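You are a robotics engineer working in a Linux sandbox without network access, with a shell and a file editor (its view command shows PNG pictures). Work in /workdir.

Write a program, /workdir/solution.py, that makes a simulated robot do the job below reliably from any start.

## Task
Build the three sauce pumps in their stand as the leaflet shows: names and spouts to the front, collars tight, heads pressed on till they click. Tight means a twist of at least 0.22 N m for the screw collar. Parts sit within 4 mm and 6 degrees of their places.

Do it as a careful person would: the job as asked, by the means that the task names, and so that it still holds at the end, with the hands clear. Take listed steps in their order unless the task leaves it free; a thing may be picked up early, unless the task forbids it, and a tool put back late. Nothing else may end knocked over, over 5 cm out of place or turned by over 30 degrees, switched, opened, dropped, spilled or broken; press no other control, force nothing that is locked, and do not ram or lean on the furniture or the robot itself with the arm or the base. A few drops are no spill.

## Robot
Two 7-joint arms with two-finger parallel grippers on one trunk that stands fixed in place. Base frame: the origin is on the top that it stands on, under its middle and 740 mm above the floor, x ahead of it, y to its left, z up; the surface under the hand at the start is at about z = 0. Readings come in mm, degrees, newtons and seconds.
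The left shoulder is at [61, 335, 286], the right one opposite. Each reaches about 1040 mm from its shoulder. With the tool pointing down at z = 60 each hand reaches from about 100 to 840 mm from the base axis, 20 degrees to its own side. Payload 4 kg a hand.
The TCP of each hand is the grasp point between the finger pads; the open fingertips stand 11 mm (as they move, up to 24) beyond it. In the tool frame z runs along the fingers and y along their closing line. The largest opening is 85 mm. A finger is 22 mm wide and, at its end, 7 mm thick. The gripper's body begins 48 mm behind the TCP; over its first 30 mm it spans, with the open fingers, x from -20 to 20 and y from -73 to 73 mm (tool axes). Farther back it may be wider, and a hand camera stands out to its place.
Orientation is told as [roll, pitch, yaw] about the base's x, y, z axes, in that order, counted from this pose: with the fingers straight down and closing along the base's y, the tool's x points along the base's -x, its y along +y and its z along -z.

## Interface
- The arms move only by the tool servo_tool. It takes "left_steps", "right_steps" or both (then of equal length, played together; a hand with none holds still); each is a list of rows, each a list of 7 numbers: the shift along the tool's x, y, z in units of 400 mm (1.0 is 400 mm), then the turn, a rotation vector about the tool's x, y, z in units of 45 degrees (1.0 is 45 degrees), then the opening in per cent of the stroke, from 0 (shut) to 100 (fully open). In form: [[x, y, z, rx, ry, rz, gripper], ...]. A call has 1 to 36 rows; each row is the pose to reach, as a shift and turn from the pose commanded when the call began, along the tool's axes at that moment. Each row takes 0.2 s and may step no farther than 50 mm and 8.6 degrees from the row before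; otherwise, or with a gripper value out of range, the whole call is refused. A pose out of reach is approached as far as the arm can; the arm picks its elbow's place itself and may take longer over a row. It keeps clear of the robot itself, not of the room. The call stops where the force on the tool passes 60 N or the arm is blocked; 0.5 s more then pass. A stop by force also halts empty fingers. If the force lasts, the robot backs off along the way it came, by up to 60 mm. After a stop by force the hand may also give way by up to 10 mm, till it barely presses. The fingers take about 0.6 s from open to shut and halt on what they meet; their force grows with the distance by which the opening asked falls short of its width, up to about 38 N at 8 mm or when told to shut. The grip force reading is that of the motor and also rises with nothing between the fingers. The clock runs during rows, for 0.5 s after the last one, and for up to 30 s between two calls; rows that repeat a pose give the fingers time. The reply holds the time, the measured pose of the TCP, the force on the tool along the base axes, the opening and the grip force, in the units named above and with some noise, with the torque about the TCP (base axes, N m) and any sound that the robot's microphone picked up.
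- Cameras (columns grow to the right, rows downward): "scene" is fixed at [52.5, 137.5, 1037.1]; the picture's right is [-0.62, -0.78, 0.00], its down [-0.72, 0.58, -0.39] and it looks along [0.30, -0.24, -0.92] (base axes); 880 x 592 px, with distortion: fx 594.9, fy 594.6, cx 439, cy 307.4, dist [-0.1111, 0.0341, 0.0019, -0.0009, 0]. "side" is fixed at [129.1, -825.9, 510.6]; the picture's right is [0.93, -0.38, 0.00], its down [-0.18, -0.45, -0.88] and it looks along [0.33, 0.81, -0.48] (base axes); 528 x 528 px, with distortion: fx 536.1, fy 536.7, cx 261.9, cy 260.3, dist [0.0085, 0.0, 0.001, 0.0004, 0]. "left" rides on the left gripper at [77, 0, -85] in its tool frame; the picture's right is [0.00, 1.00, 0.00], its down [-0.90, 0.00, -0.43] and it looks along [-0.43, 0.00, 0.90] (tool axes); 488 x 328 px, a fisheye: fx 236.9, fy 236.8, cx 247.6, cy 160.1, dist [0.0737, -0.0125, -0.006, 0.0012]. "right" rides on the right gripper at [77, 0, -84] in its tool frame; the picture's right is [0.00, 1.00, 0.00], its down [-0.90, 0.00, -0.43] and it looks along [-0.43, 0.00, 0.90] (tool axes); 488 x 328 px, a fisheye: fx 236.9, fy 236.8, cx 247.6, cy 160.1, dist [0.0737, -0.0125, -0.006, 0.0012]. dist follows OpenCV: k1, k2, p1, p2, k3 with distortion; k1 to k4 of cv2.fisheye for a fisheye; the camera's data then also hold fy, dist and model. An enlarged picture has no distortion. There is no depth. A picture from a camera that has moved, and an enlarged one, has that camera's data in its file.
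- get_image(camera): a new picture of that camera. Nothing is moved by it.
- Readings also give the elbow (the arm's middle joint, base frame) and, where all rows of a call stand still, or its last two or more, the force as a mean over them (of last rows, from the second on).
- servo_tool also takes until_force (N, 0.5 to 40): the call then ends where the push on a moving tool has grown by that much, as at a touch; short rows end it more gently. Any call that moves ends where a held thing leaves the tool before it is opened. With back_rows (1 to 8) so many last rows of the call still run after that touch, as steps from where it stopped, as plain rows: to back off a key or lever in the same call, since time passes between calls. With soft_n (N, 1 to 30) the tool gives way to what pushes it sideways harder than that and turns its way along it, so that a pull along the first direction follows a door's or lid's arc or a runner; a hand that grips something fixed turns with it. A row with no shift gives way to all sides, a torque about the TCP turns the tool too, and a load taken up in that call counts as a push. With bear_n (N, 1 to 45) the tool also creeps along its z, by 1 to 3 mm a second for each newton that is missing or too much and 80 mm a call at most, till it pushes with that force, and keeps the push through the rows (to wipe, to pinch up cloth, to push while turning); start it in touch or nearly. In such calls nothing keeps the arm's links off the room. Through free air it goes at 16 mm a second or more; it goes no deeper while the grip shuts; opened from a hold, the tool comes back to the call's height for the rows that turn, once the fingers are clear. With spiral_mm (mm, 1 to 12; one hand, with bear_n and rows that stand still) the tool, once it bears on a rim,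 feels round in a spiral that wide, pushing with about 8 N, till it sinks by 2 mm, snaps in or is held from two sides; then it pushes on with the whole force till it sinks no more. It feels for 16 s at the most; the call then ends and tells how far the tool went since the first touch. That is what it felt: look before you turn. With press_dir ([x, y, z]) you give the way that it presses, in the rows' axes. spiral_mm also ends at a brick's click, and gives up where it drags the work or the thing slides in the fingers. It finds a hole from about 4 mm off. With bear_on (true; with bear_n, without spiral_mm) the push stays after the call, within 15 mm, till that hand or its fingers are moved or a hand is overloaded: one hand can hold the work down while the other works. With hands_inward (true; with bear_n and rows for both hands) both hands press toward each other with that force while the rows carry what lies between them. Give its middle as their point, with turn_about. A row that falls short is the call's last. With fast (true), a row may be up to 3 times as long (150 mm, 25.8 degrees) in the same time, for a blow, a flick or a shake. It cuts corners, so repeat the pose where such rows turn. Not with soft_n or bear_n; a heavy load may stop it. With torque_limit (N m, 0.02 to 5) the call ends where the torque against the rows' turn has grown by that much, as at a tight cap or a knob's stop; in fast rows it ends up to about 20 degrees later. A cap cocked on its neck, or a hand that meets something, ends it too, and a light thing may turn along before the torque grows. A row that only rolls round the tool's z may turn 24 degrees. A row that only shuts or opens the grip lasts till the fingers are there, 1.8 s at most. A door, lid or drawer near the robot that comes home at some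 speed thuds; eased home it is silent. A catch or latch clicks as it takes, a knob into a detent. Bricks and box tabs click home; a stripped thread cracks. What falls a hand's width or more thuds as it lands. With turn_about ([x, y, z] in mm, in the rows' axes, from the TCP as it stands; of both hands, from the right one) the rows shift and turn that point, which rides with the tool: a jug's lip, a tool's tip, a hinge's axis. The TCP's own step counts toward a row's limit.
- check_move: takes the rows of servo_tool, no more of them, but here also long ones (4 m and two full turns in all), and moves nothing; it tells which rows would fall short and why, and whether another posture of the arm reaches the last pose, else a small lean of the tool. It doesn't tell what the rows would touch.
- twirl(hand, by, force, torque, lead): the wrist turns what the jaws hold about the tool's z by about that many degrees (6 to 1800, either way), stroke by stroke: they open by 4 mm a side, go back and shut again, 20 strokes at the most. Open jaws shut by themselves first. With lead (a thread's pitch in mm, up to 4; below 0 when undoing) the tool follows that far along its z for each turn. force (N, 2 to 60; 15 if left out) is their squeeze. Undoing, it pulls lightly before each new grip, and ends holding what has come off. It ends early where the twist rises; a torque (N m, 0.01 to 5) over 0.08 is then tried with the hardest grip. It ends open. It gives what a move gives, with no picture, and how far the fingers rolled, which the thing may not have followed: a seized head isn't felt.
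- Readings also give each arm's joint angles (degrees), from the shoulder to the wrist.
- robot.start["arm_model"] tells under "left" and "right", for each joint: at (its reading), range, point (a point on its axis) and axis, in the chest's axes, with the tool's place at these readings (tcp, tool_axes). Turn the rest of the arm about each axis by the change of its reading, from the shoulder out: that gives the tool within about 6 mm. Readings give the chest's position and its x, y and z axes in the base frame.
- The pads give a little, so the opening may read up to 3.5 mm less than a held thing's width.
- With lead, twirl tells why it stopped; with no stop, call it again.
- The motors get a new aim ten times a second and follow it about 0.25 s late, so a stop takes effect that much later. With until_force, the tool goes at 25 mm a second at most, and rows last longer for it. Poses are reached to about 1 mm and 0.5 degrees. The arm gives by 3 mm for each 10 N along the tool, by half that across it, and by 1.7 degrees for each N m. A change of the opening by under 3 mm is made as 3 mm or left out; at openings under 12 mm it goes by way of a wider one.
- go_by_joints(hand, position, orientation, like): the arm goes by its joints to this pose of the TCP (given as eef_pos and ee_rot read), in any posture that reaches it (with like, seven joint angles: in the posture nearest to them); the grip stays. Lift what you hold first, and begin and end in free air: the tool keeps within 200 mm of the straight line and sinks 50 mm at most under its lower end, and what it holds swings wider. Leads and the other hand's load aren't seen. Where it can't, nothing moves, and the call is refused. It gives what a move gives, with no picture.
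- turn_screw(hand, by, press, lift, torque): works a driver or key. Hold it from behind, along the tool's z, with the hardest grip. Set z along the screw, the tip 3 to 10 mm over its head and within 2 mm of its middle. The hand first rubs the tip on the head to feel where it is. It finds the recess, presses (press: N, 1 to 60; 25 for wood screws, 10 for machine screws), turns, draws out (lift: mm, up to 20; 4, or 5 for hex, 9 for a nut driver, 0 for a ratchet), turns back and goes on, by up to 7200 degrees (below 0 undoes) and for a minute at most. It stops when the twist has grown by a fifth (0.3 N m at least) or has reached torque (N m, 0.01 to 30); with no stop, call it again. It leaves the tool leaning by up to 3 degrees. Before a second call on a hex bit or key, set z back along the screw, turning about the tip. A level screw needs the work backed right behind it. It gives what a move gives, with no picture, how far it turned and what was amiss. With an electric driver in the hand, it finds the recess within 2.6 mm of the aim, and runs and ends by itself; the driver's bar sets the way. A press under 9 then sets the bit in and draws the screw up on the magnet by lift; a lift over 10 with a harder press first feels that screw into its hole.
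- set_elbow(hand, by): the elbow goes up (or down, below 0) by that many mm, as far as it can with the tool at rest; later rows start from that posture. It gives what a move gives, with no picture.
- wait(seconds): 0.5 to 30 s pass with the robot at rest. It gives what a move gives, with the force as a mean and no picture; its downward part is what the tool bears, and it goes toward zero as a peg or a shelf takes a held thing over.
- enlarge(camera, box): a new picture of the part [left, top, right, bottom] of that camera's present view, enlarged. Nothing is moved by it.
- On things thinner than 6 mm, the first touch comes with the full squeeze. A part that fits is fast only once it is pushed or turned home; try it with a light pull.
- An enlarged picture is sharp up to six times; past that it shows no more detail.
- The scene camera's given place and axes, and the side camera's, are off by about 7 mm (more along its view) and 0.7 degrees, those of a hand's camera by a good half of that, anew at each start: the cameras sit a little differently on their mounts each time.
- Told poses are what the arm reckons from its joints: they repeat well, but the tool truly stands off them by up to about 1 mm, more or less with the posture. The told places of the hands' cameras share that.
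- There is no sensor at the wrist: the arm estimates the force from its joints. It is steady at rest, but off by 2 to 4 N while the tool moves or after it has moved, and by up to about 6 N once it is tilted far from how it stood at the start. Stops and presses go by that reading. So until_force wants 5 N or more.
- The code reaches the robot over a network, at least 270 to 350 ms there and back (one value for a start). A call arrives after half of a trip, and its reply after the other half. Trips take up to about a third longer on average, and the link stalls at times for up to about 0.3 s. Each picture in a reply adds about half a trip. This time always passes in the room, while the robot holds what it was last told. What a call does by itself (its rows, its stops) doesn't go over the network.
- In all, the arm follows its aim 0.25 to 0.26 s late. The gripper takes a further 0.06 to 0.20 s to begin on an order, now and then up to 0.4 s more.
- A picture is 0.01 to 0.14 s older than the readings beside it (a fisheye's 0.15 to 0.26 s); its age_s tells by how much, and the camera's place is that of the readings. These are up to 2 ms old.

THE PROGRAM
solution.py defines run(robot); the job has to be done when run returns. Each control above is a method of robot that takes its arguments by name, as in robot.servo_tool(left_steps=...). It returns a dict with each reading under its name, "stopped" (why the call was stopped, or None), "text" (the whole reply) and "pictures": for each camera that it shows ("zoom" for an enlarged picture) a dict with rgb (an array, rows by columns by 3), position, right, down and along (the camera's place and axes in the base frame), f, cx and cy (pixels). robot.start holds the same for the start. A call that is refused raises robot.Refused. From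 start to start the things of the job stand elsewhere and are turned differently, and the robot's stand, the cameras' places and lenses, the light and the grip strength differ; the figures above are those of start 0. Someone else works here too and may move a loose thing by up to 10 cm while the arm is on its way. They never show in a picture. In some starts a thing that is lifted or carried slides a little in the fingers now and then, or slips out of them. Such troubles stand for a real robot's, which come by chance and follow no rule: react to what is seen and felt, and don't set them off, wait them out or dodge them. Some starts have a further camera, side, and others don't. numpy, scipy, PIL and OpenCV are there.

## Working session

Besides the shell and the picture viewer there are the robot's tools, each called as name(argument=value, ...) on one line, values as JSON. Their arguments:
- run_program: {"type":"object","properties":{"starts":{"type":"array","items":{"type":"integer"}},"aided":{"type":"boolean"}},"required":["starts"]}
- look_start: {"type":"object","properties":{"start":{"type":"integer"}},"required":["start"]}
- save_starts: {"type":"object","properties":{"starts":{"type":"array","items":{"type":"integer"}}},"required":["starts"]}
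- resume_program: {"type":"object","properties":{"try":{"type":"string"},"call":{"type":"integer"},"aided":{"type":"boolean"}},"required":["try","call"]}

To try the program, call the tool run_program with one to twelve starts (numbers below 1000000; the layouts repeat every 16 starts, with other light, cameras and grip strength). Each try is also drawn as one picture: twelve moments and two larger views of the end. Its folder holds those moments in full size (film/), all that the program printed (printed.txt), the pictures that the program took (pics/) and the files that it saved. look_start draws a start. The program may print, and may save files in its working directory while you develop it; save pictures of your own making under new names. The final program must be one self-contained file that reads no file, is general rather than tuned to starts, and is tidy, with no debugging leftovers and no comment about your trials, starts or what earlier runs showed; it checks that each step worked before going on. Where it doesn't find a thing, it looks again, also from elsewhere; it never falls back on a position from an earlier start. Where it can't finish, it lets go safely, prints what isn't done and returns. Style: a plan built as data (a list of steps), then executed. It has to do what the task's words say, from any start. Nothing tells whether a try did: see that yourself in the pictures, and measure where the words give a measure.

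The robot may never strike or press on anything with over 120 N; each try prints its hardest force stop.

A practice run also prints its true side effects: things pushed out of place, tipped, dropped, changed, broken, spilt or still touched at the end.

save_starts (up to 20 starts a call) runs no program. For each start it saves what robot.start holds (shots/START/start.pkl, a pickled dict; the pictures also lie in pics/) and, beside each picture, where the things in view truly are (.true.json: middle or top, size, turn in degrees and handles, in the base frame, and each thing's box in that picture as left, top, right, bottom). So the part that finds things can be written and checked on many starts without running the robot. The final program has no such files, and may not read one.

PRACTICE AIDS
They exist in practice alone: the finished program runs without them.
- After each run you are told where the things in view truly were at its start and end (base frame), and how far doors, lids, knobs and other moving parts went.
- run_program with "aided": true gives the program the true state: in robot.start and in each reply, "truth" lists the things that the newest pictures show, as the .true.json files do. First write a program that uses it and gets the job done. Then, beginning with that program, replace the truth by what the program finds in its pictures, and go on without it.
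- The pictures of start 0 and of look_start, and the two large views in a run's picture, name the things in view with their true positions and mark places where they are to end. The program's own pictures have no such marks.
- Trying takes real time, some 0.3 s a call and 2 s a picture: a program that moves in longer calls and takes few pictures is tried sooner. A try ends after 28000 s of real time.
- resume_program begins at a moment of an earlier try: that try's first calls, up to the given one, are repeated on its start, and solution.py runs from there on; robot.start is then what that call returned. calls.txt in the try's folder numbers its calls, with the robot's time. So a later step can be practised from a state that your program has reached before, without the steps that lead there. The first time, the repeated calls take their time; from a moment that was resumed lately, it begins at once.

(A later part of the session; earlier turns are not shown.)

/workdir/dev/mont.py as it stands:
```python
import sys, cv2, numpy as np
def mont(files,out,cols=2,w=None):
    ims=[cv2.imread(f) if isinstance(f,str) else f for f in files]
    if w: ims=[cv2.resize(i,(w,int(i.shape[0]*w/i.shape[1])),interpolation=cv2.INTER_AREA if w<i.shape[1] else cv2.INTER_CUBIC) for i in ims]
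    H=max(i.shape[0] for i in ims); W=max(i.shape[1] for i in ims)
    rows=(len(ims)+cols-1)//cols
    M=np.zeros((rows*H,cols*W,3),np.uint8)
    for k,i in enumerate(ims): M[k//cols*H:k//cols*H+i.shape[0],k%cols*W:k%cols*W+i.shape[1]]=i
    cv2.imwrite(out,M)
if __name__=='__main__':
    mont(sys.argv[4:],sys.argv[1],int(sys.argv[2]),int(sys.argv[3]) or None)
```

View /workdir/start0/pics/000_scene.png

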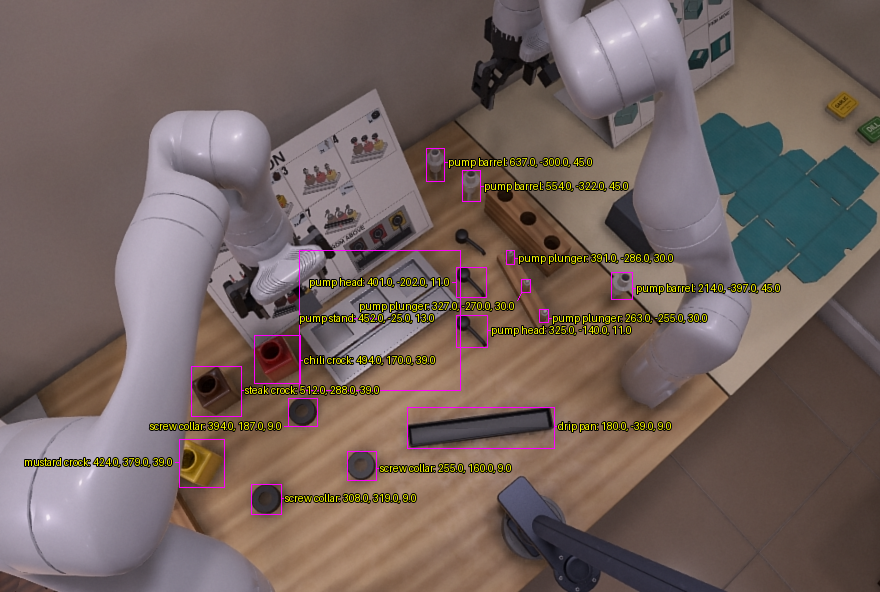

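```bash
cd /workdir; ls shots/2/pics; ls runs/002_start7/pics | head -50; ls runs/003_start2/pics | head -80; ls runs/004_start1/pics | head -60; cat dev/e1.py; python3 dev/mont.py v/a.png 2 0 shots/2/pics/000_scene.png shots/7/pics/000_scene.png shots/1/pics/000_scene.png shots/4/pics/000_scene.png
```

```text
000_left.json
000_left.png
000_left.true.json
000_right.json
000_right.png
000_right.true.json
000_scene.json
000_scene.png
000_scene.true.json
000_side.json
000_side.png
000_side.true.json
000_left.json
000_left.png
000_right.json
000_right.png
000_scene.json
000_scene.png
000_side.json
000_side.png
001_zoom.json
001_zoom.png
002_zoom.json
002_zoom.png
003_zoom.json
003_zoom.png
004_zoom.json
004_zoom.png
005_zoom.json
005_zoom.png
006_zoom.json
006_zoom.png
007_zoom.json
007_zoom.png
008_side.json
008_side.png
000_left.json
000_left.png
000_right.json
000_right.png
000_scene.json
000_scene.png
000_side.json
000_side.png
008_zoom.json
008_zoom.png
013_zoom.json
013_zoom.png
018_zoom.json
018_zoom.png
023_zoom.json
023_zoom.png
028_zoom.json
028_zoom.png
033_zoom.json
033_zoom.png
038_zoom.json
038_zoom.png
043_zoom.json
043_zoom.png
048_zoom.json
048_zoom.png
053_zoom.json
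053_zoom.png
000_left.json
000_left.png
000_right.json
000_right.png
000_scene.json
000_scene.png
000_side.json
000_side.png
def run(robot):
    b=Bot(robot)
    t=time.time()
    r=b.move('left',[380,330,300])
    print(r['text']); print(time.time()-t)
    b.move('right',[380,-250,300])
    for pt,yaw,elev,dist,half in [((229,-153,45),90,64,220,50),((229,-153,45),90,35,240,55),((311,-136,11),70,64,200,45),((311,-136,11),70,35,260,35),((313,79,39),90,64,230,55),((313,79,39),90,35,250,55),((433,-267,30),0,64,220,45),((433,-267,30),0,35,260,45),((454,-32,13),0,64,250,110),((454,-32,13),0,64,250,50)]:
        p,R=b.pose('right'); b.move('right',[p[0],p[1],200])
        Rn=tool(yaw,-(90-elev-25.5)); al=Rn@np.array([-.4311,0,.9023]); q=np.array(pt)-al*dist-Rn@np.array([77,0,-84.5])
        b.move('right',[q[0],q[1],200],Rn)
        b.view('right',pt,yaw,elev,dist)
        b.zoom('right',pt,half)
    r=robot.check_move(right_steps=[[0,0,0.1,0,0,0,100],[0,2,0.1,0,0,0,100]])
    print(r)
```

View /workdir/v/a.png

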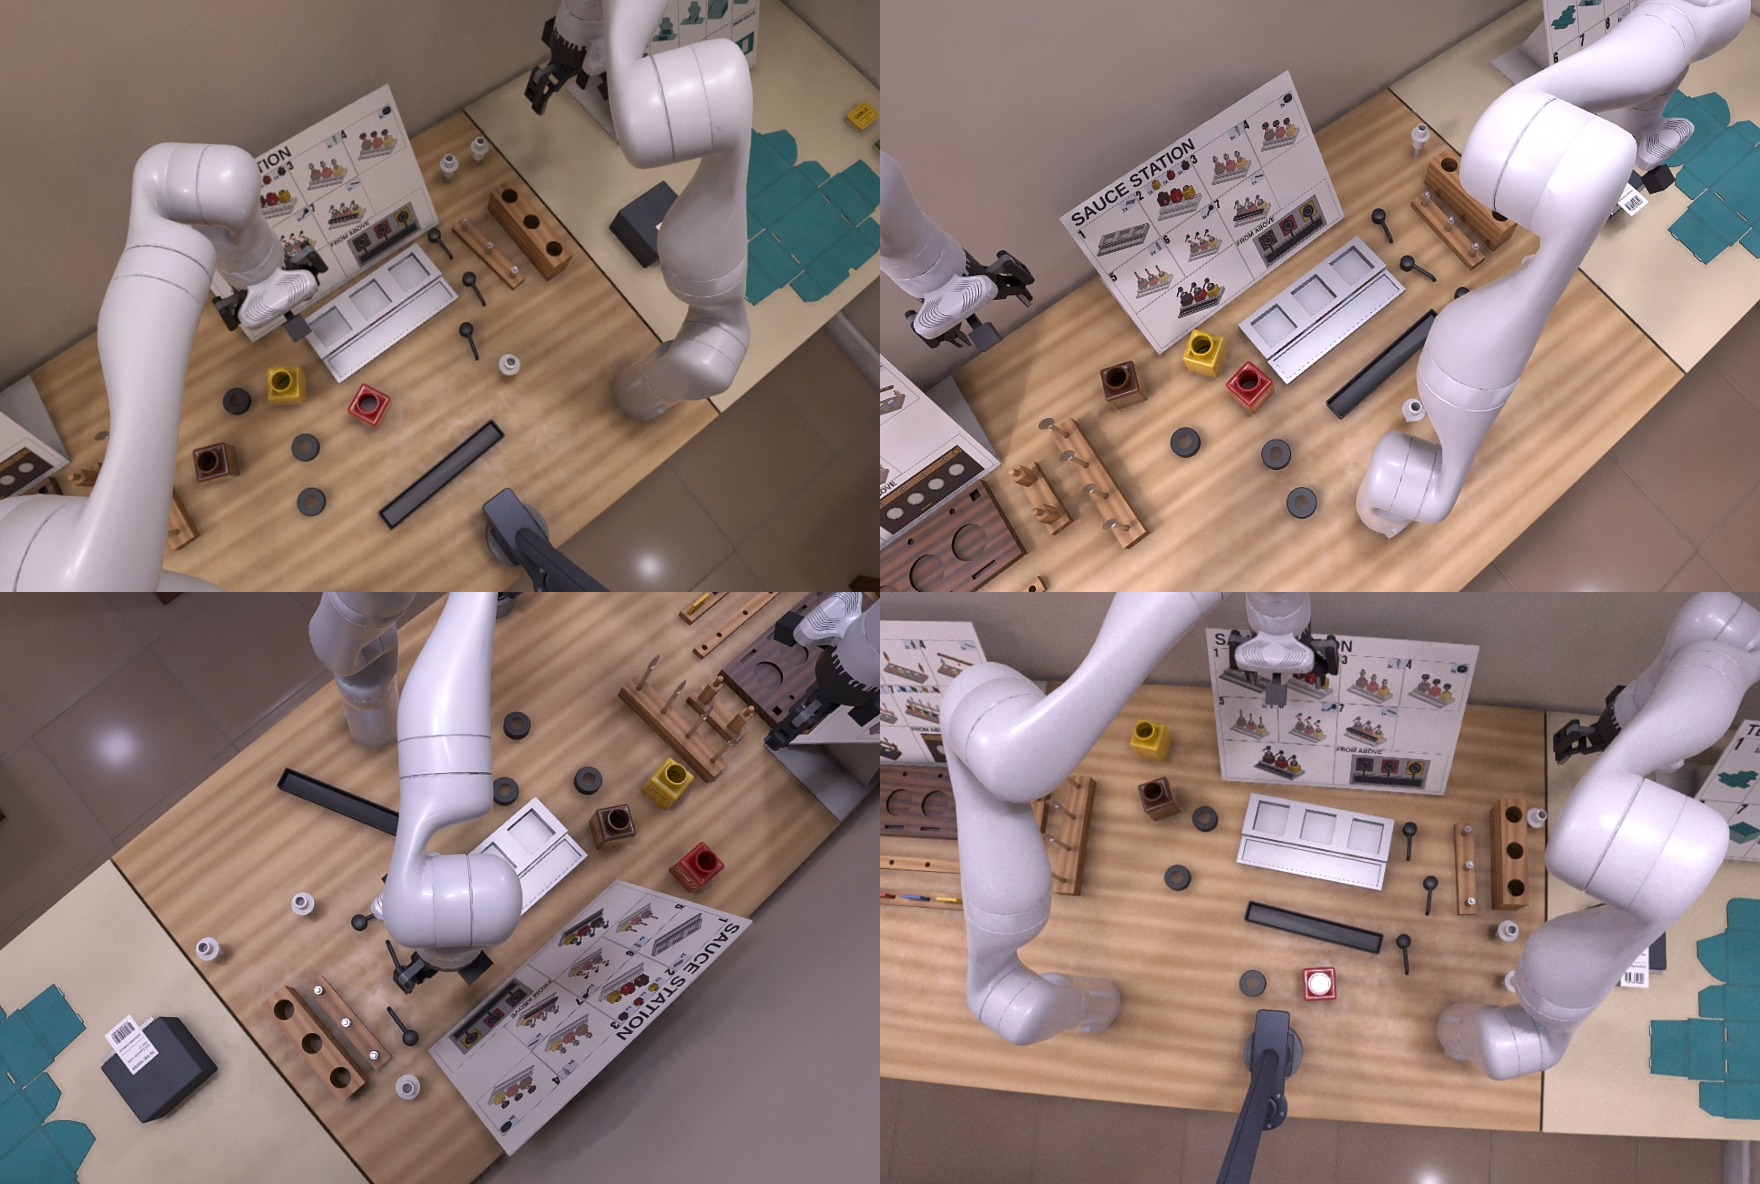

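```bash
cd /workdir; python3 dev/mont.py v/b.png 4 0 runs/003_start2/pics/*_zoom.png; cat runs/003_start2/pics/008_zoom.json; cat shots/2/pics/000_right.json; cat shots/2/pics/000_scene.json
```

```text
{"position": [229.1, -250.3, 243.2], "right": [-1.0, 0.0006, 0.0027], "down": [0.0017, 0.8969, 0.4423], "along": [-0.0021, 0.4423, -0.8968], "f": 741.1, "cx": 249.4, "cy": 244.2, "age_s": 0.208}{"position": [429.4, -440.0, 365.4], "right": [0.0001, 1.0, -0.0001], "down": [0.9019, 0.0, 0.432], "along": [0.432, -0.0001, -0.9019], "f": 236.9, "cx": 247.6, "cy": 160.1, "fy": 236.8, "dist": [0.0737, -0.0125, -0.006, 0.0012], "model": "fisheye", "age_s": 0.2}{"position": [113.0, 98.5, 1053.4], "right": [-0.5862, -0.8102, 0.0], "down": [-0.7669, 0.5549, -0.3224], "along": [0.2612, -0.189, -0.9466], "f": 595.1, "cx": 439.0, "cy": 307.4, "fy": 594.8, "dist": [-0.1111, 0.0341, 0.0019, -0.0009, 0], "model": "radial", "age_s": 0.111}
```

View /workdir/v/b.png

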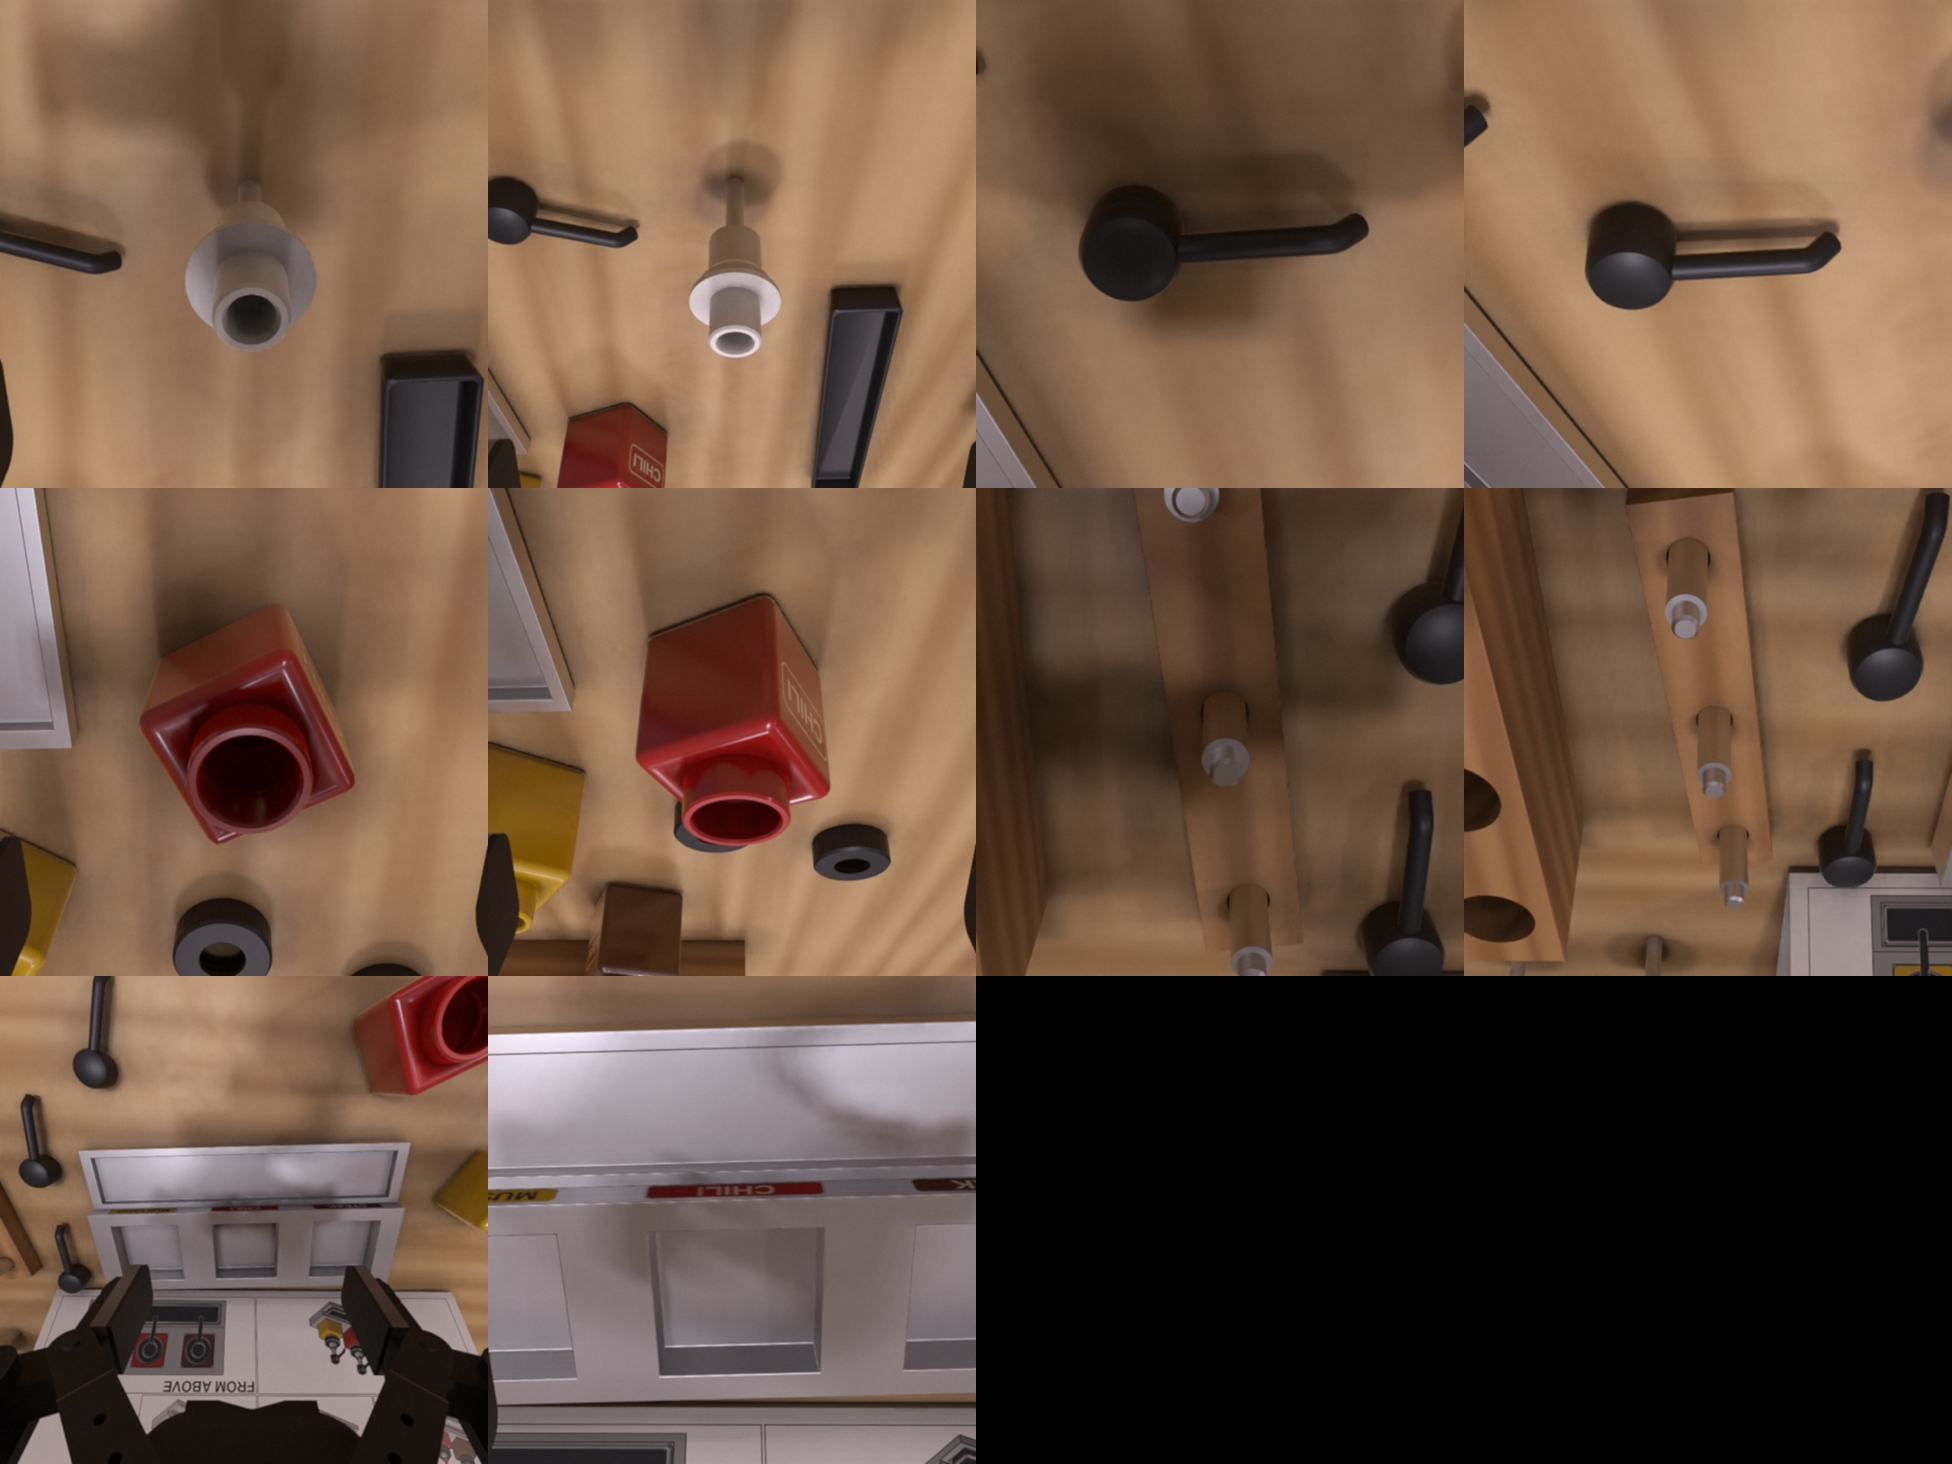

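```bash
mkdir -p /workdir/dev/src && cd /workdir && cat > dev/src/a_geom.py <<'EOF'
"""Builds the three sauce pumps in their stand, as the leaflet shows.

The hand cameras survey the table and fit edge models of the parts to what they see. The
job is a list of steps, one for each part; a step looks again at its part and its place,
picks an arm and a grasp, sets the part in and checks the result by touch and by sight.
Lengths are in mm, angles in degrees, and poses are 4 x 4 matrices in the base frame.
"""
import itertools
from dataclasses import dataclass, field
from functools import lru_cache

import cv2
import numpy as np
from scipy.spatial.transform import Rotation

inv = np.linalg.inv
norm = np.linalg.norm


# ------------------------------------------------------------------------------ geometry

def frame(x=0.0, y=0.0, z=0.0, yaw=0.0, pitch=0.0, roll=0.0):
    (cy, cp, cr), (sy, sp, sr) = (f(np.radians([yaw, pitch, roll])) for f in (np.cos, np.sin))
    return np.array([[cy * cp, cy * sp * sr - sy * cr, cy * sp * cr + sy * sr, x],
                     [sy * cp, sy * sp * sr + cy * cr, sy * sp * cr - cy * sr, y],
                     [-sp, cp * sr, cp * cr, z],
                     [0.0, 0.0, 0.0, 1.0]])


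def twist(motion):
    """The pose made of a shift and a rotation vector."""
    pose = frame(*motion[:3])
    pose[:3, :3] = cv2.Rodrigues(np.radians(np.array(motion[3:], float)))[0]
    return pose


def motion_of(pose):
    return np.r_[pose[:3, 3], Rotation.from_matrix(pose[:3, :3]).as_rotvec(degrees=True)]


def moved(pose, points):
    return points @ pose[:3, :3].T + pose[:3, 3]


def raised(pose, height):
    return frame(z=height) @ pose


def yaw_of(pose):
    return np.degrees(np.arctan2(pose[1, 0], pose[0, 0]))


def lean_of(pose):
    return np.degrees(np.arccos(np.clip(pose[2, 2], -1, 1)))


def wrap(angle):
    return (angle + 180) % 360 - 180


def unit(vectors):
    return vectors / np.maximum(norm(vectors, axis=-1, keepdims=True), 1e-9)


DOWN = frame(pitch=180)
EOF
cat > dev/src/d_kin.py <<'EOF'


# ---------------------------------------------------------------------------- kinematics

SHOULDER = {"left": np.array([60.0, 330.0, 285.8]), "right": np.array([60.0, -330.0, 285.8])}
JOINT_SIGNS = {"left": np.array([-1, 1, 1, 1, 1, 1, 1]), "right": np.array([1, 1, -1, 1, -1, 1, -1])}
UPPER_ARM, FOREARM, HAND = 420.8, 314.4, 309.5
JOINT_RANGE = np.array([[-150, 150], [-40, 110], [-90, 90], [14, 142], [-120, 120], [12, 113],
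                        [-166, 166]])


def posture(side, poses):
    """Joint angles that reach tool poses with the elbow straight above the arm's line."""
    poses = np.reshape(poses, (-1, 4, 4))
    wrist = poses[:, :3, 3] - HAND * poses[:, :3, 2] - SHOULDER[side]
    reach = norm(wrist, axis=1)
    swing = np.arctan2(wrist[:, 1], wrist[:, 0])
    bend = np.arccos(np.clip((reach ** 2 - UPPER_ARM ** 2 - FOREARM ** 2)
                             / (2 * UPPER_ARM * FOREARM), -1, 1))
    lift = np.arccos(wrist[:, 2] / reach) - np.arctan2(FOREARM * np.sin(bend),
                                                       UPPER_ARM + FOREARM * np.cos(bend))
    forearm = Rotation.from_euler("ZY", np.c_[swing, lift + bend]).as_matrix()
    hand = forearm.transpose(0, 2, 1) @ poses[:, :3, :3]
    return np.degrees(np.c_[swing, lift, 0 * lift, bend, np.arctan2(hand[:, 1, 2], hand[:, 0, 2]),
                            np.arccos(np.clip(hand[:, 2, 2], -1, 1)),
                            np.arctan2(-hand[:, 2, 1], hand[:, 2, 0])])


def ease(side, poses):
    """For each tool pose, how many degrees the tightest joint has to spare."""
    joints = posture(side, poses)
    return np.minimum(joints - JOINT_RANGE[:, 0], JOINT_RANGE[:, 1] - joints).min(axis=1)


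def around(side, bearing, radius, height, turn=90):
    """A tool pose that points down, in polar coordinates about a shoulder."""
    return frame(*SHOULDER[side][:2], yaw=bearing) @ frame(radius, 0, height, turn) @ DOWN


def polar(side, pose):
    """A tool pose as bearing, radius, height, lean (two numbers) and unwrapped wrist roll."""
    x, y = pose[:2, 3] - SHOULDER[side][:2]
    bearing = np.degrees(np.arctan2(y, x))
    local = frame(yaw=-bearing) @ pose
    lean = unit(np.cross([0, 0, -1], local[:3, 2])) * (180 - lean_of(local))
    roll = -yaw_of(twist([0, 0, 0, *-lean]) @ local @ DOWN) + 180
    wrist = posture(side, pose)[0, 6]
    return np.array([bearing, np.hypot(x, y), pose[2, 3], *lean[:2], wrist + wrap(roll - wrist)])


def from_polar(side, values):
    bearing, radius, height, lean_x, lean_y, roll = values
    return (frame(*SHOULDER[side][:2], yaw=bearing) @ twist([radius, 0, height, lean_x, lean_y, 0])
            @ frame(yaw=180 - roll) @ DOWN)


def between(start, goal, step=40.0, turn=7.5):
    """Poses along the straight line to a goal, without the start."""
    motion = motion_of(inv(start) @ goal)
    count = int(max(1, np.ceil(norm(motion[:3]) / step), np.ceil(norm(motion[3:]) / turn)))
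    return [start @ twist(motion * (i + 1) / count) for i in range(count)]
EOF
cat > dev/t_kin.py <<'EOF'
exec(open('dev/src/a_geom.py').read()); exec(open('dev/src/d_kin.py').read())
import pickle
np.set_printoptions(precision=1,suppress=True,linewidth=150)
for i in range(16):
    s=pickle.load(open(f'shots/{i}/start.pkl','rb'))
    for h in ('left','right'):
        r=s[h+'_ee_rot']; T=frame(*s[h+'_eef_pos'],yaw=r[2],pitch=r[1],roll=r[0])@DOWN
        v=polar(h,T)
        print(i,h,T[:3,3],posture(h,T)[0]*JOINT_SIGNS[h],np.array(s[h+'_joint angles']),v, np.abs(from_polar(h,v)-T).max().round(6))
T=frame(400,-200,100,70,20,10)@DOWN
print(polar('right',T),posture('right',T),np.abs(from_polar('right',polar('right',T))-T).max())
EOF
python3 dev/t_kin.py
```

```text
0 left [449.7  94.5 294.5] [ 31.1  20.9   0.   82.9   0.   76.2 148.9] [ 13.7  23.2 -26.   82.1  10.2  77.  139.8] [-31.1 455.3 294.5   0.   -0.  148.9] 0.0
0 right [ 556.9 -397.9  263.2] [  -7.8   28.2   -0.    77.3   -0.1   74.5 -172.1] [  21.3   34.    51.3   78.7  -26.5   79.7 -150.1] [ -7.8 501.5 263.2   0.1   0.  172.2] 0.0
1 left [543.2 -11.  339. ] [ 35.2  41.8   0.   39.2  -0.1  98.9 144.8] [ 32.3  42.2  -8.2  38.9   5.5  99.1 142.4] [-35.2 591.4 339.   -0.1  -0.1 144.8] 0.0
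1 right [ 461.1 -522.6  264.7] [ -25.6   20.7   -0.    88.9   -0.    70.4 -154.4] [  -1.4   22.5   35.2   89.9  -13.5   71.9 -141.2] [-25.6 444.9 264.7   0.   -0.  154.4] 0.0
2 left [448.6 101.  297.2] [ 30.5  20.2   0.   83.4   0.   76.4 149.5] [ 13.4  22.4 -25.2  82.6   9.6  77.1 140.9] [-30.5 451.1 297.2   0.   -0.  149.5] 0.0
2 right [ 506.3 -440.1  280.4] [ -13.8   21.9   -0.    84.     0.1   74.1 -166.2] [  21.5   28.6   56.6   85.4  -24.    78.9 -143.6] [-13.9 459.7 280.4  -0.1  -0.  166.1] 0.0
3 left [543.   11.2 338.8] [ 33.4  39.3   0.   44.    0.   96.7 146.6] [ 31.7  39.5  -4.2  43.9   2.6  96.7 145.4] [-33.4 578.7 338.8   0.   -0.  146.6] 0.0
3 right [ 468.2 -589.   282.1] [ -32.4   25.1   -0.    78.8   -0.    76.1 -147.6] [ -13.8   26.4   29.8   79.6  -13.1   77.5 -136.1] [-32.4 483.4 282.1   0.   -0.  147.6] 0.0
4 left [543.3   6.1 301.6] [ 33.8  39.5   0.   50.5   0.   90.1 146.2] [ 27.   40.6 -16.6  49.9  10.7  90.6 140.4] [-33.8 581.8 301.6   0.   -0.  146.2] 0.0
4 right [ 473.4 -451.1  262.2] [ -16.3   19.    -0.    91.9   -0.    69.1 -163.6] [  16.    22.6   46.5   93.1  -17.1   71.6 -146.2] [-16.3 430.8 262.2   0.   -0.  163.6] 0.0
5 left [450.9  90.4 291.1] [ 31.5  21.4   0.   82.8   0.1  75.7 148.4] [ 12.5  24.1 -28.7  82.   11.6  76.8 138.2] [-31.5 458.5 291.1   0.1  -0.1 148.5] 0.0
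5 right [ 474.6 -264.9  273. ] [  8.8  17.1  -0.   92.5  -0.1  70.5 171.2] [-36.9  39.4 -80.6  90.9  39.   83.3 133.6] [   8.9  419.7  273.     0.1    0.1 -171.1] 0.0
6 left [540.4  53.7 330.5] [ 29.9  34.8   0.   53.7   0.   91.5 150.1] [ 21.   36.3 -20.1  53.   11.8  92.3 143.1] [-29.9 554.2 330.5   0.   -0.  150.1] 0.0
6 right [ 459.9 -289.4  267.4] [  5.8  15.   -0.   96.5   0.   68.4 174.2] [-42.9  41.  -85.9  94.9  41.2  83.6 132.8] [   5.8  402.   267.4   -0.    -0.1 -174.2] 0.0
7 left [542.  -40.8 289.1] [ 37.6  44.3   0.   43.6   0.   92.1 142.4] [ 36.2  44.4  -3.6  43.5   2.5  92.1 141.3] [-37.6 608.1 289.1   0.   -0.  142.4] 0.0
7 right [ 206.8 -781.8  306.9] [ -72.    23.2   -0.    77.1   -0.    79.7 -107.9] [-57.3  23.7  23.2  77.8  -9.3  80.3 -99.6] [-72.  475.1 306.9   0.   -0.  107.9] 0.0
8 left [538.1 -76.2 331.5] [ 40.4  50.7   0.   22.9   0.  106.4 139.6] [ 41.   50.6   4.1  22.9  -3.3 106.5 140.6] [-40.4 627.4 331.5   0.   -0.  139.6] 0.0
8 right [ 206.5 -781.1  304.1] [ -72.    23.2   -0.    77.7   -0.    79.2 -108. ] [ -58.5   23.6   21.2   78.2   -8.5   79.7 -100.4] [-72.  474.3 304.1   0.   -0.  108. ] 0.0
9 left [374.7 -30.5 278.2] [ 48.9  24.6   0.   80.3   0.1  75.2 131.2] [ 47.2  24.7  -2.4  80.2   1.1  75.1 130.4] [-48.9 478.5 278.2   0.1   0.1 131.2] 0.0
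9 right [ 209.9 -781.4  291.3] [ -71.6   23.7   -0.    79.2   -0.    77.1 -108.3] [-46.7  26.4  39.9  80.3 -16.9  79.3 -93.2] [-71.6 475.6 291.3   0.   -0.  108.3] 0.0
10 left [376.1  -7.  347.6] [ 46.8  20.7   0.   73.4   0.   85.9 133.1] [ 45.8  20.7  -1.3  73.4   0.4  85.9 132.9] [-46.8 462.  347.6   0.   -0.  133.1] 0.0
10 right [ 416.5 -626.5  260.7] [ -39.8   23.3   -0.    85.7   -0.    71.  -140.2] [ -31.7   23.3   12.2   86.    -5.    71.3 -135.5] [-39.8 463.7 260.7   0.   -0.  140.2] 0.0
11 left [543.1  20.7 345.7] [ 32.6  38.5   0.   44.2  -0.1  97.4 147.3] [ 30.2  38.8  -6.   43.9   3.6  97.5 145.6] [-32.6 573.6 345.7  -0.1   0.  147.3] 0.0
11 right [ 433.9 -327.1  269.4] [  0.4  11.4  -0.  100.9   0.   67.7 179.6] [-52.2  42.9 -93.7  99.4  42.9  85.6 133.1] [   0.4  373.9  269.4   -0.    -0.  -179.6] 0.0
12 left [453.3 -77.  320.5] [ 46.   36.7   0.   52.    0.   91.3 134. ] [ 50.2  36.7   9.8  52.3  -5.9  91.4 137.6] [-46.  566.  320.5   0.   -0.  134. ] 0.0
12 right [ 375.2 -502.1  337.7] [ -28.7    6.8   -0.    93.5   -0.1   79.7 -151.4] [  -1.     6.9   32.1   94.3   -3.8   79.9 -146.5] [-28.6 359.1 337.7   0.1   0.  151.5] 0.0
13 left [541.5 -44.1 343. ] [ 37.8  46.4   0.   29.5   0.  104.1 142.1] [ 34.   47.4 -15.2  28.8  11.5 104.6 138.4] [-37.8 609.7 343.    0.   -0.  142.1] 0.0
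13 right [ 381.8 -512.7  331.1] [ -29.6    8.4   -0.    92.9   -0.1   78.6 -150.3] [  -2.2    8.6   32.7   93.8   -4.8   78.9 -144.4] [-29.6 370.  331.1   0.   -0.1 150.3] 0.0
14 left [594.1  -9.7 246.8] [ 32.5  49.2   0.   41.6   0.   89.2 147.4] [ 27.9  50.1 -13.9  41.1  10.6  89.7 143. ] [-32.5 633.  246.8   0.   -0.  147.4] 0.0
14 right [ 207.1 -781.5  287.8] [ -72.    23.7   -0.    79.9   -0.    76.4 -107.9] [ -59.9   24.    18.8   80.4   -7.7   76.9 -101. ] [-72.  474.9 287.8   0.   -0.  107.9] 0.0
15 left [538.3  70.5 299.6] [ 28.4  33.3   0.   61.9  -0.1  84.7 151.6] [ 15.8  35.7 -25.7  61.2  14.6  86.  141.9] [-28.5 544.2 299.6  -0.1  -0.  151.5] 0.0
15 right [ 542.1 -410.7  268.7] [  -9.5   26.3   -0.    79.4   -0.    74.3 -170.5] [  22.1   32.8   54.5   80.8  -26.7   79.8 -147.4] [ -9.5 488.8 268.7   0.   -0.  170.5] 0.0
[ 20.9 364.  100.   -8.3  20.7 132.7] [[ 26.2  38.2   0.   98.8  -6.9  64.6 142.1]] 3.885780586188048e-16
```

```bash
cd /workdir && cat > dev/e5.py <<'EOF'

import pickle, time
class A:
    def __init__(s, robot, side):
        s.robot=robot; s.side=side; s.read=robot.start; s.g=100.0
    @property
    def pose(s):
        r,p,y=s.read[s.side+'_ee_rot']; return frame(*s.read[s.side+'_eef_pos'],y,p,r)@DOWN
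    def follow(s,poses,**kw):
        base=s.pose
        while poses:
            rows=[]
            for p in poses[:36]:
                m=motion_of(inv(base)@p)
                if norm(m[3:])>160: break
                rows.append([*map(float,m[:3]/400),*map(float,m[3:]/45),s.g])
            t=time.time()
            s.read=s.robot.servo_tool(**{s.side+'_steps':rows},**kw)
            base=poses[len(rows)-1]; poses=poses[len(rows):]
            print(s.side,len(rows),'t',s.read['t'],'real %.1f'%(time.time()-t),s.read[s.side+'_eef_pos'],'err',np.round(motion_of(inv(base)@s.pose),1),'q',s.read[s.side+'_joint angles'],'want',np.round(posture(s.side,base)[0]*JOINT_SIGNS[s.side]),s.read['stopped'])
    def go(s,goal):
        a,b=polar(s.side,s.pose),polar(s.side,goal)
        pts=[]; last=s.pose
        top=max(a[2],b[2])
        a2=a.copy(); a2[2]=top; b2=b.copy(); b2[2]=top
        for u,v in ((a,a2),(a2,b2),(b2,b)):
            if norm(u-v)<1: continue
            ps=[from_polar(s.side,u+(v-u)*k/100) for k in range(1,101)]
            for i,p in enumerate(ps):
                nx=ps[i+1] if i<99 else None
                if nx is not None:
                    m=motion_of(inv(last)@nx)
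                    if norm(m[:3])<45 and norm(m[3:])<8: continue
                pts.append(p); last=p
        s.follow(pts or [goal])
def run(robot):
    arms={h:A(robot,h) for h in ('left','right')}
    out=[]
    def snap(h,tag,box=None):
        t=time.time()
        r=robot.get_image(camera=h) if box is None else robot.enlarge(camera=h,box=box)
        p=list(r['pictures'].values())[0]
        print('   pic real %.1f'%(time.time()-t),p['rgb'].shape,p['f'],p['cx'],p['cy'])
        out.append(dict(tag=tag,side=h,pic=p,tool=arms[h].pose if h in arms else None,width=85,truth=r.get('truth')))
    st=[t for t in robot.start['truth'] if t['name']=='pump stand'][0]
    S=frame(*st['centre'][:2],0,st['yaw']-90)
    L,R=arms['left'],arms['right']
    def calib(a):
        x,y=S[:2,3]-SHOULDER[a.side][:2]; b=np.degrees(np.arctan2(y,x))
        for turn,z,back in ((60,170,60),(130,170,40),(-130,170,40),(-60,170,60),(180,260,0)):
            T=frame(S[0,3]-30,S[1,3],z,b+turn)@frame(-back+20)@DOWN
            if ease(a.side,T)[0]<0: print('skip',turn); continue
            a.go(raised(T,300-z) if False else T); snap(a.side,'calib',[84,0,412,328])
        a.go(raised(a.pose,330-a.pose[2,3]))
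    if polar('right',R.pose)[0]>-40: R.go(raised(R.pose,330-R.pose[2,3]))
    L.go(raised(L.pose,max(0,330-L.pose[2,3])))
    R.go(around('right',-75,430,330))
    for b in (-50,-20,10):
        L.go(around('left',b,430,330)); snap('left','survey')
    calib(L)
    L.go(around('left',65,330,330))
    snap('scene','scene')
    for b in (-75,-45,-15,15,45,75):
        R.go(around('right',b,430,330)); snap('right','survey')
    calib(R)
    pickle.dump(dict(views=out,truth=robot.start['truth']),open('data.pkl','wb'))
EOF
cat dev/src/a_geom.py dev/src/d_kin.py dev/e5.py > solution.py
```

```text
(no output)
```

run_program(starts=[2,5], aided=true)

```text
start 2: the program ran to its end; ended at 81 s after 45 calls; force stops 0; side effects: none; picture: runs/010_start2/film.png
truly, at the start (base frame, mm): pump stand middle [454.0, -32.0, 13.0], turned -88.0 degrees; steak crock middle [382.0, 345.0, 39.0], turned 70.0 degrees; pump barrel middle [229.0, -153.0, 45.0], turned 167.0 degrees; pump plunger middle [367.0, -275.0, 30.0], turned -83.0 degrees; chili crock middle [313.0, 79.0, 39.0], turned -63.0 degrees; pump barrel middle [607.0, -299.0, 45.0], turned 168.0 degrees; pump plunger middle [433.0, -267.0, 30.0], turned -83.0 degrees; mustard crock middle [427.0, 177.0, 39.0], turned 149.0 degrees; pump barrel middle [604.0, -370.0, 45.0], turned -39.0 degrees; pump plunger middle [498.0, -258.0, 30.0], turned -83.0 degrees; drip pan middle [151.0, 41.0, 9.0], turned 94.0 degrees; screw collar middle [461.0, 267.0, 9.0], turned 96.0 degrees; pump head middle [311.0, -136.0, 11.0], turned -106.0 degrees; screw collar middle [323.0, 209.0, 9.0], turned 33.0 degrees; pump head middle [388.0, -203.0, 11.0], turned -97.0 degrees; screw collar middle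 [240.0, 249.0, 9.0], turned -84.0 degrees
truly, at the end (base frame, mm): pump stand middle [454.0, -32.0, 13.0], turned -88.0 degrees; steak crock middle [382.0, 345.0, 39.0], turned 70.0 degrees; pump barrel middle [229.0, -153.0, 45.0], turned 167.0 degrees; pump plunger middle [367.0, -275.0, 30.0], turned -83.0 degrees; chili crock middle [313.0, 79.0, 39.0], turned -63.0 degrees; pump barrel middle [607.0, -299.0, 45.0], turned 168.0 degrees; pump plunger middle [433.0, -267.0, 30.0], turned -83.0 degrees; mustard crock middle [427.0, 177.0, 39.0], turned 149.0 degrees; pump barrel middle [604.0, -370.0, 45.0], turned -39.0 degrees; pump plunger middle [498.0, -258.0, 30.0], turned -83.0 degrees; drip pan middle [151.0, 41.0, 9.0], turned 94.0 degrees; screw collar middle [461.0, 267.0, 9.0], turned 96.0 degrees; pump head middle [311.0, -136.0, 11.0], turned -106.0 degrees; screw collar middle [323.0, 209.0, 9.0], turned 33.0 degrees; pump head middle [388.0, -203.0, 11.0], turned -97.0 degrees; screw collar middle [240.0, 249.0, 9.0], turned -84.0 degrees
 -71.8] want [-75.  17.  -0.  83.  -0.  81. -90.] None
   pic real 0.7 (328, 488, 3) 236.9 247.6 160.1
right 6 t 45.9 real 1.4 [364.7, -634.5, 330.6] err [-0.1 -0.8 -0.1  0.1  0.1  0.1] q [-13.3, 19.3, 45.5, 83.7, -13.7, 82.6, -76.1] want [-45.  16.  -0.  83.  -0.  81. -90.] None
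   pic real 0.7 (328, 488, 3) 236.9 247.6 160.1
right 6 t 48.9 real 1.5 [475.1, -440.7, 329.6] err [-0.5  0.4  1.   0.1  0.4 -0. ] q [10.6, 17.8, 35.6, 83.8, -10.0, 81.6, -79.8] want [-15.  16.  -0.  83.  -0.  81. -90.] None
   pic real 1.0 (328, 488, 3) 236.9 247.6 160.1
right 5 t 51.6 real 1.3 [474.0, -218.5, 331.6] err [-0.5  1.2 -1.6  0.1 -0.  -0.3] q [31.0, 16.5, 22.3, 83.3, -6.3, 81.3, -83.3] want [ 15.  17.  -0.  83.  -0.  81. -90.] None
   pic real 0.8 (328, 488, 3) 236.9 247.6 160.1
right 6 t 54.5 real 1.5 [365.0, -26.0, 330.9] err [ 0.7 -0.6 -0.9  0.1 -0.3  0.2] q [50.8, 16.4, 8.8, 82.6, -2.8, 81.1, -87.2] want [ 45.  17.  -0.  83.  -0.  81. -90.] None
   pic real 1.2 (328, 488, 3) 236.9 247.6 160.1
right 6 t 57.5 real 1.5 [171.2, 85.3, 330.5] err [-0.1  0.1  0.4  0.1  0.1 -0. ] q [71.3, 16.6, -5.0, 82.5, 1.5, 80.9, -91.3] want [ 75.  16.  -0.  82.  -0.  81. -90.] None
   pic real 0.8 (328, 488, 3) 236.9 247.6 160.1
right 14 t 61.7 real 2.4 [429.9, -72.4, 169.7] err [ 0.8 -0.9  0.3 -0.1  0.  -0.1] q [46.0, 27.7, 16.5, 98.0, -9.2, 55.7, -108.9] want [  35.   27.   -0.   98.   -0.   55. -118.] None
   pic real 1.1 (488, 488, 3) 254.1 242.9 235.7
right 10 t 65.1 real 1.9 [443.0, -36.1, 170.0] err [-0.6 -0.2  0.  -0.   0.2  0.1] q [36.6, 30.9, -1.3, 91.3, 0.9, 57.7, -51.1] want [ 37.  31.  -0.  91.  -0.  58. -50.] None
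   pic real 0.8 (488, 488, 3) 254.1 242.9 235.7
right 15 t 69.7 real 2.4 [424.9, -12.4, 170.0] err [-0.4 -0.1  0.   0.3 -0.1  0. ] q [23.8, 34.3, -27.0, 89.9, 16.9, 60.2, 31.9] want [41. 31. -0. 91.  0. 58. 46.] None
   pic real 1.2 (488, 488, 3) 254.1 242.9 235.7
right 10 t 73.2 real 1.7 [387.3, -16.4, 170.4] err [-0.1  0.1 -0.4 -0.1 -0.1 -0.1] q [14.5, 35.5, -45.8, 96.2, 28.6, 60.5, 87.8] want [ 44.  28.  -0.  97.   0.  55. 113.] None
   pic real 0.7 (488, 488, 3) 254.1 242.9 235.7
right 19 t 78.4 real 2.9 [407.6, -43.9, 259.7] err [-0.3 -0.4  0.3 -0.1 -0.1  0.1] q [25.9, 23.1, -19.7, 87.8, 8.1, 70.5, -9.8] want [39. 22. -0. 88. -0. 70. -2.] None
   pic real 1.0 (488, 488, 3) 254.1 242.9 235.7
right 2 t 80.3 real 0.9 [408.0, -43.7, 330.3] err [ 0.4  0.1 -0.3  0.1  0.1 -0.1] q [25.9, 20.7, -19.9, 78.0, 7.0, 82.5, -8.5] want [40. 19. -0. 79.  0. 82. -3.] None

start 5: the program ran to its end; ended at 87 s after 47 calls; force stops 0; side effects: none; picture: runs/010_start5/film.png
truly, at the start (base frame, mm): pump stand middle [448.0, 25.0, 13.0], turned -87.0 degrees; steak crock middle [235.0, 305.0, 39.0], turned 170.0 degrees; pump barrel middle [642.0, -322.0, 45.0], turned 108.0 degrees; pump plunger middle [336.0, -158.0, 30.0], turned -91.0 degrees; chili crock middle [492.0, 307.0, 39.0], turned 67.0 degrees; pump barrel middle [308.0, 26.0, 45.0], turned 59.0 degrees; pump plunger middle [402.0, -159.0, 30.0], turned -91.0 degrees; mustard crock middle [665.0, 267.0, 39.0], turned -140.0 degrees; pump barrel middle [528.0, -286.0, 45.0], turned -122.0 degrees; pump plunger middle [468.0, -160.0, 30.0], turned -91.0 degrees; drip pan middle [150.0, -4.0, 9.0], turned 88.0 degrees; screw collar middle [400.0, 338.0, 9.0], turned -69.0 degrees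; pump head middle [219.0, -229.0, 11.0], turned -47.0 degrees; screw collar middle [260.0, 176.0, 9.0], turned -65.0 degrees; pump head middle [316.0, -88.0, 11.0], turned -62.0 degrees; screw collar middle [429.0, 227.0, 9.0], turned -91.0 degrees
truly, at the end (base frame, mm): pump stand middle [448.0, 25.0, 13.0], turned -87.0 degrees; steak crock middle [235.0, 305.0, 39.0], turned 170.0 degrees; pump barrel middle [642.0, -322.0, 45.0], turned 108.0 degrees; pump plunger middle [336.0, -158.0, 30.0], turned -91.0 degrees; chili crock middle [492.0, 307.0, 39.0], turned 67.0 degrees; pump barrel middle [308.0, 26.0, 45.0], turned 59.0 degrees; pump plunger middle [402.0, -159.0, 30.0], turned -91.0 degrees; mustard crock middle [665.0, 267.0, 39.0], turned -140.0 degrees; pump barrel middle [528.0, -286.0, 45.0], turned -122.0 degrees; pump plunger middle [468.0, -160.0, 30.0], turned -91.0 degrees; drip pan middle [150.0, -4.0, 9.0], turned 88.0 degrees; screw collar middle [400.0, 338.0, 9.0], turned -69.0 degrees; pump head middle [219.0, -229.0, 11.0], turned -47.0 degrees; screw collar middle [260.0, 176.0, 9.0], turned -65.0 degrees; pump head middle [316.0, -88.0, 11.0], turned -62.0 degrees; screw collar middle [429.0, 227.0, 9.0], turned -91.0 degrees
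 want [-75.  17.  -0.  83.  -0.  81. -90.] None
   pic real 0.7 (328, 488, 3) 236.9 247.6 160.1
right 5 t 54.1 real 1.6 [363.3, -635.5, 329.6] err [ 1.6 -0.5  0.4 -0.5 -0.   0.3] q [-52.3, 17.4, -9.7, 81.9, 2.9, 81.5, -92.7] want [-45.  17.  -0.  83.  -0.  81. -90.] None
   pic real 0.7 (328, 488, 3) 236.9 247.6 160.1
right 6 t 56.7 real 1.3 [474.6, -439.9, 329.1] err [-1.2  1.1  0.9  0.2  0.2 -0.4] q [-31.0, 17.8, -22.5, 82.5, 7.0, 80.8, -96.3] want [-15.  17.  -0.  83.  -0.  81. -90.] None
   pic real 1.0 (328, 488, 3) 236.9 247.6 160.1
right 5 t 59.0 real 1.2 [476.2, -219.5, 330.0] err [ 1.  -0.6  0.  -0.1  0.3  0.1] q [-9.5, 20.3, -35.6, 81.4, 12.1, 82.2, -101.1] want [ 15.  17.  -0.  83.  -0.  81. -90.] None
   pic real 0.8 (328, 488, 3) 236.9 247.6 160.1
right 6 t 61.6 real 1.3 [364.2, -25.9, 330.6] err [ 0.1 -0.1 -0.6  0.1 -0.2  0.1] q [14.1, 22.2, -45.6, 81.4, 15.7, 82.8, -104.7] want [ 45.  17.  -0.  83.  -0.  81. -90.] None
   pic real 0.9 (328, 488, 3) 236.9 247.6 160.1
right 6 t 64.9 real 2.0 [172.1, 86.2, 330.6] err [ 0.6 -1.   0.  -0.1  0.2  0.1] q [39.9, 25.1, -54.4, 80.9, 20.4, 84.4, -108.8] want [ 75.  16.  -0.  83.  -0.  81. -90.] None
   pic real 0.9 (328, 488, 3) 236.9 247.6 160.1
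right 13 t 69.0 real 2.1 [427.0, -12.8, 168.8] err [-1.1 -0.6  1.2 -0.   0.  -0.1] q [20.2, 35.7, -33.0, 89.9, 21.4, 60.8, -136.3] want [  41.   31.   -0.   91.   -0.   58. -118.] None
   pic real 1.1 (488, 488, 3) 254.1 242.9 235.7
right 11 t 72.5 real 1.9 [438.1, 21.4, 170.4] err [ 0.4  0.9 -0.4  0.2 -0.2  0.1] q [15.8, 44.4, -49.5, 82.7, 34.5, 68.7, -77.2] want [ 43.  35.  -0.  84.  -0.  61. -51.] None
   pic real 0.8 (488, 488, 3) 254.1 242.9 235.7
right 15 t 76.9 real 2.3 [416.9, 45.2, 170.8] err [ 0.2 -0.2 -0.4 -0.   0.2  0.1] q [12.8, 54.3, -70.1, 82.1, 51.1, 78.7, 7.8] want [46. 35. -0. 84.  0. 61. 46.] None
   pic real 1.0 (488, 488, 3) 254.1 242.9 235.7
right 10 t 80.3 real 1.7 [379.6, 37.6, 170.3] err [ 0.4  0.4  0.5  0.1 -0.2  0.1] q [10.8, 60.6, -84.3, 88.6, 60.5, 85.9, 65.7] want [ 49.  31.  -0.  90.   0.  58. 114.] None
   pic real 0.7 (488, 488, 3) 254.1 242.9 235.7
right 19 t 85.5 real 2.7 [403.8, 11.0, 260.3] err [ 0.1  0.7 -0.3 -0.1 -0.2 -0.2] q [11.1, 39.7, -62.9, 79.8, 35.0, 81.6, -30.8] want [45. 26. -0. 82. -0. 72. -2.] None
   pic real 1.0 (488, 488, 3) 254.1 242.9 235.7
right 2 t 87.3 real 0.8 [403.4, 11.3, 330.4] err [-0.1 -0.5 -0.4  0.1  0.1 -0.1] q [12.3, 36.8, -64.6, 70.0, 32.8, 92.0, -27.7] want [45. 24. -0. 71.  0. 85. -2.] None
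```

```bash
cd /workdir && cat > dev/show.py <<'EOF'
import sys,pickle,cv2
sys.path.insert(0,'dev')
from mont import mont
d=pickle.load(open(sys.argv[1],'rb'))
tag=sys.argv[2]
ims=[v['pic']['rgb'][:,:,::-1].copy() for v in d['views'] if v['tag']==tag]
mont(ims,'v/a.png',int(sys.argv[3]) if len(sys.argv)>3 else 3)
EOF
ls runs/010_start2; python3 dev/show.py runs/010_start2/data.pkl survey 3; cp v/a.png v/b.png;  python3 dev/show.py runs/010_start2/data.pkl calib 4
```

```text
calls.txt
data.pkl
film
film.png
pics
printed.txt
solution.py
```

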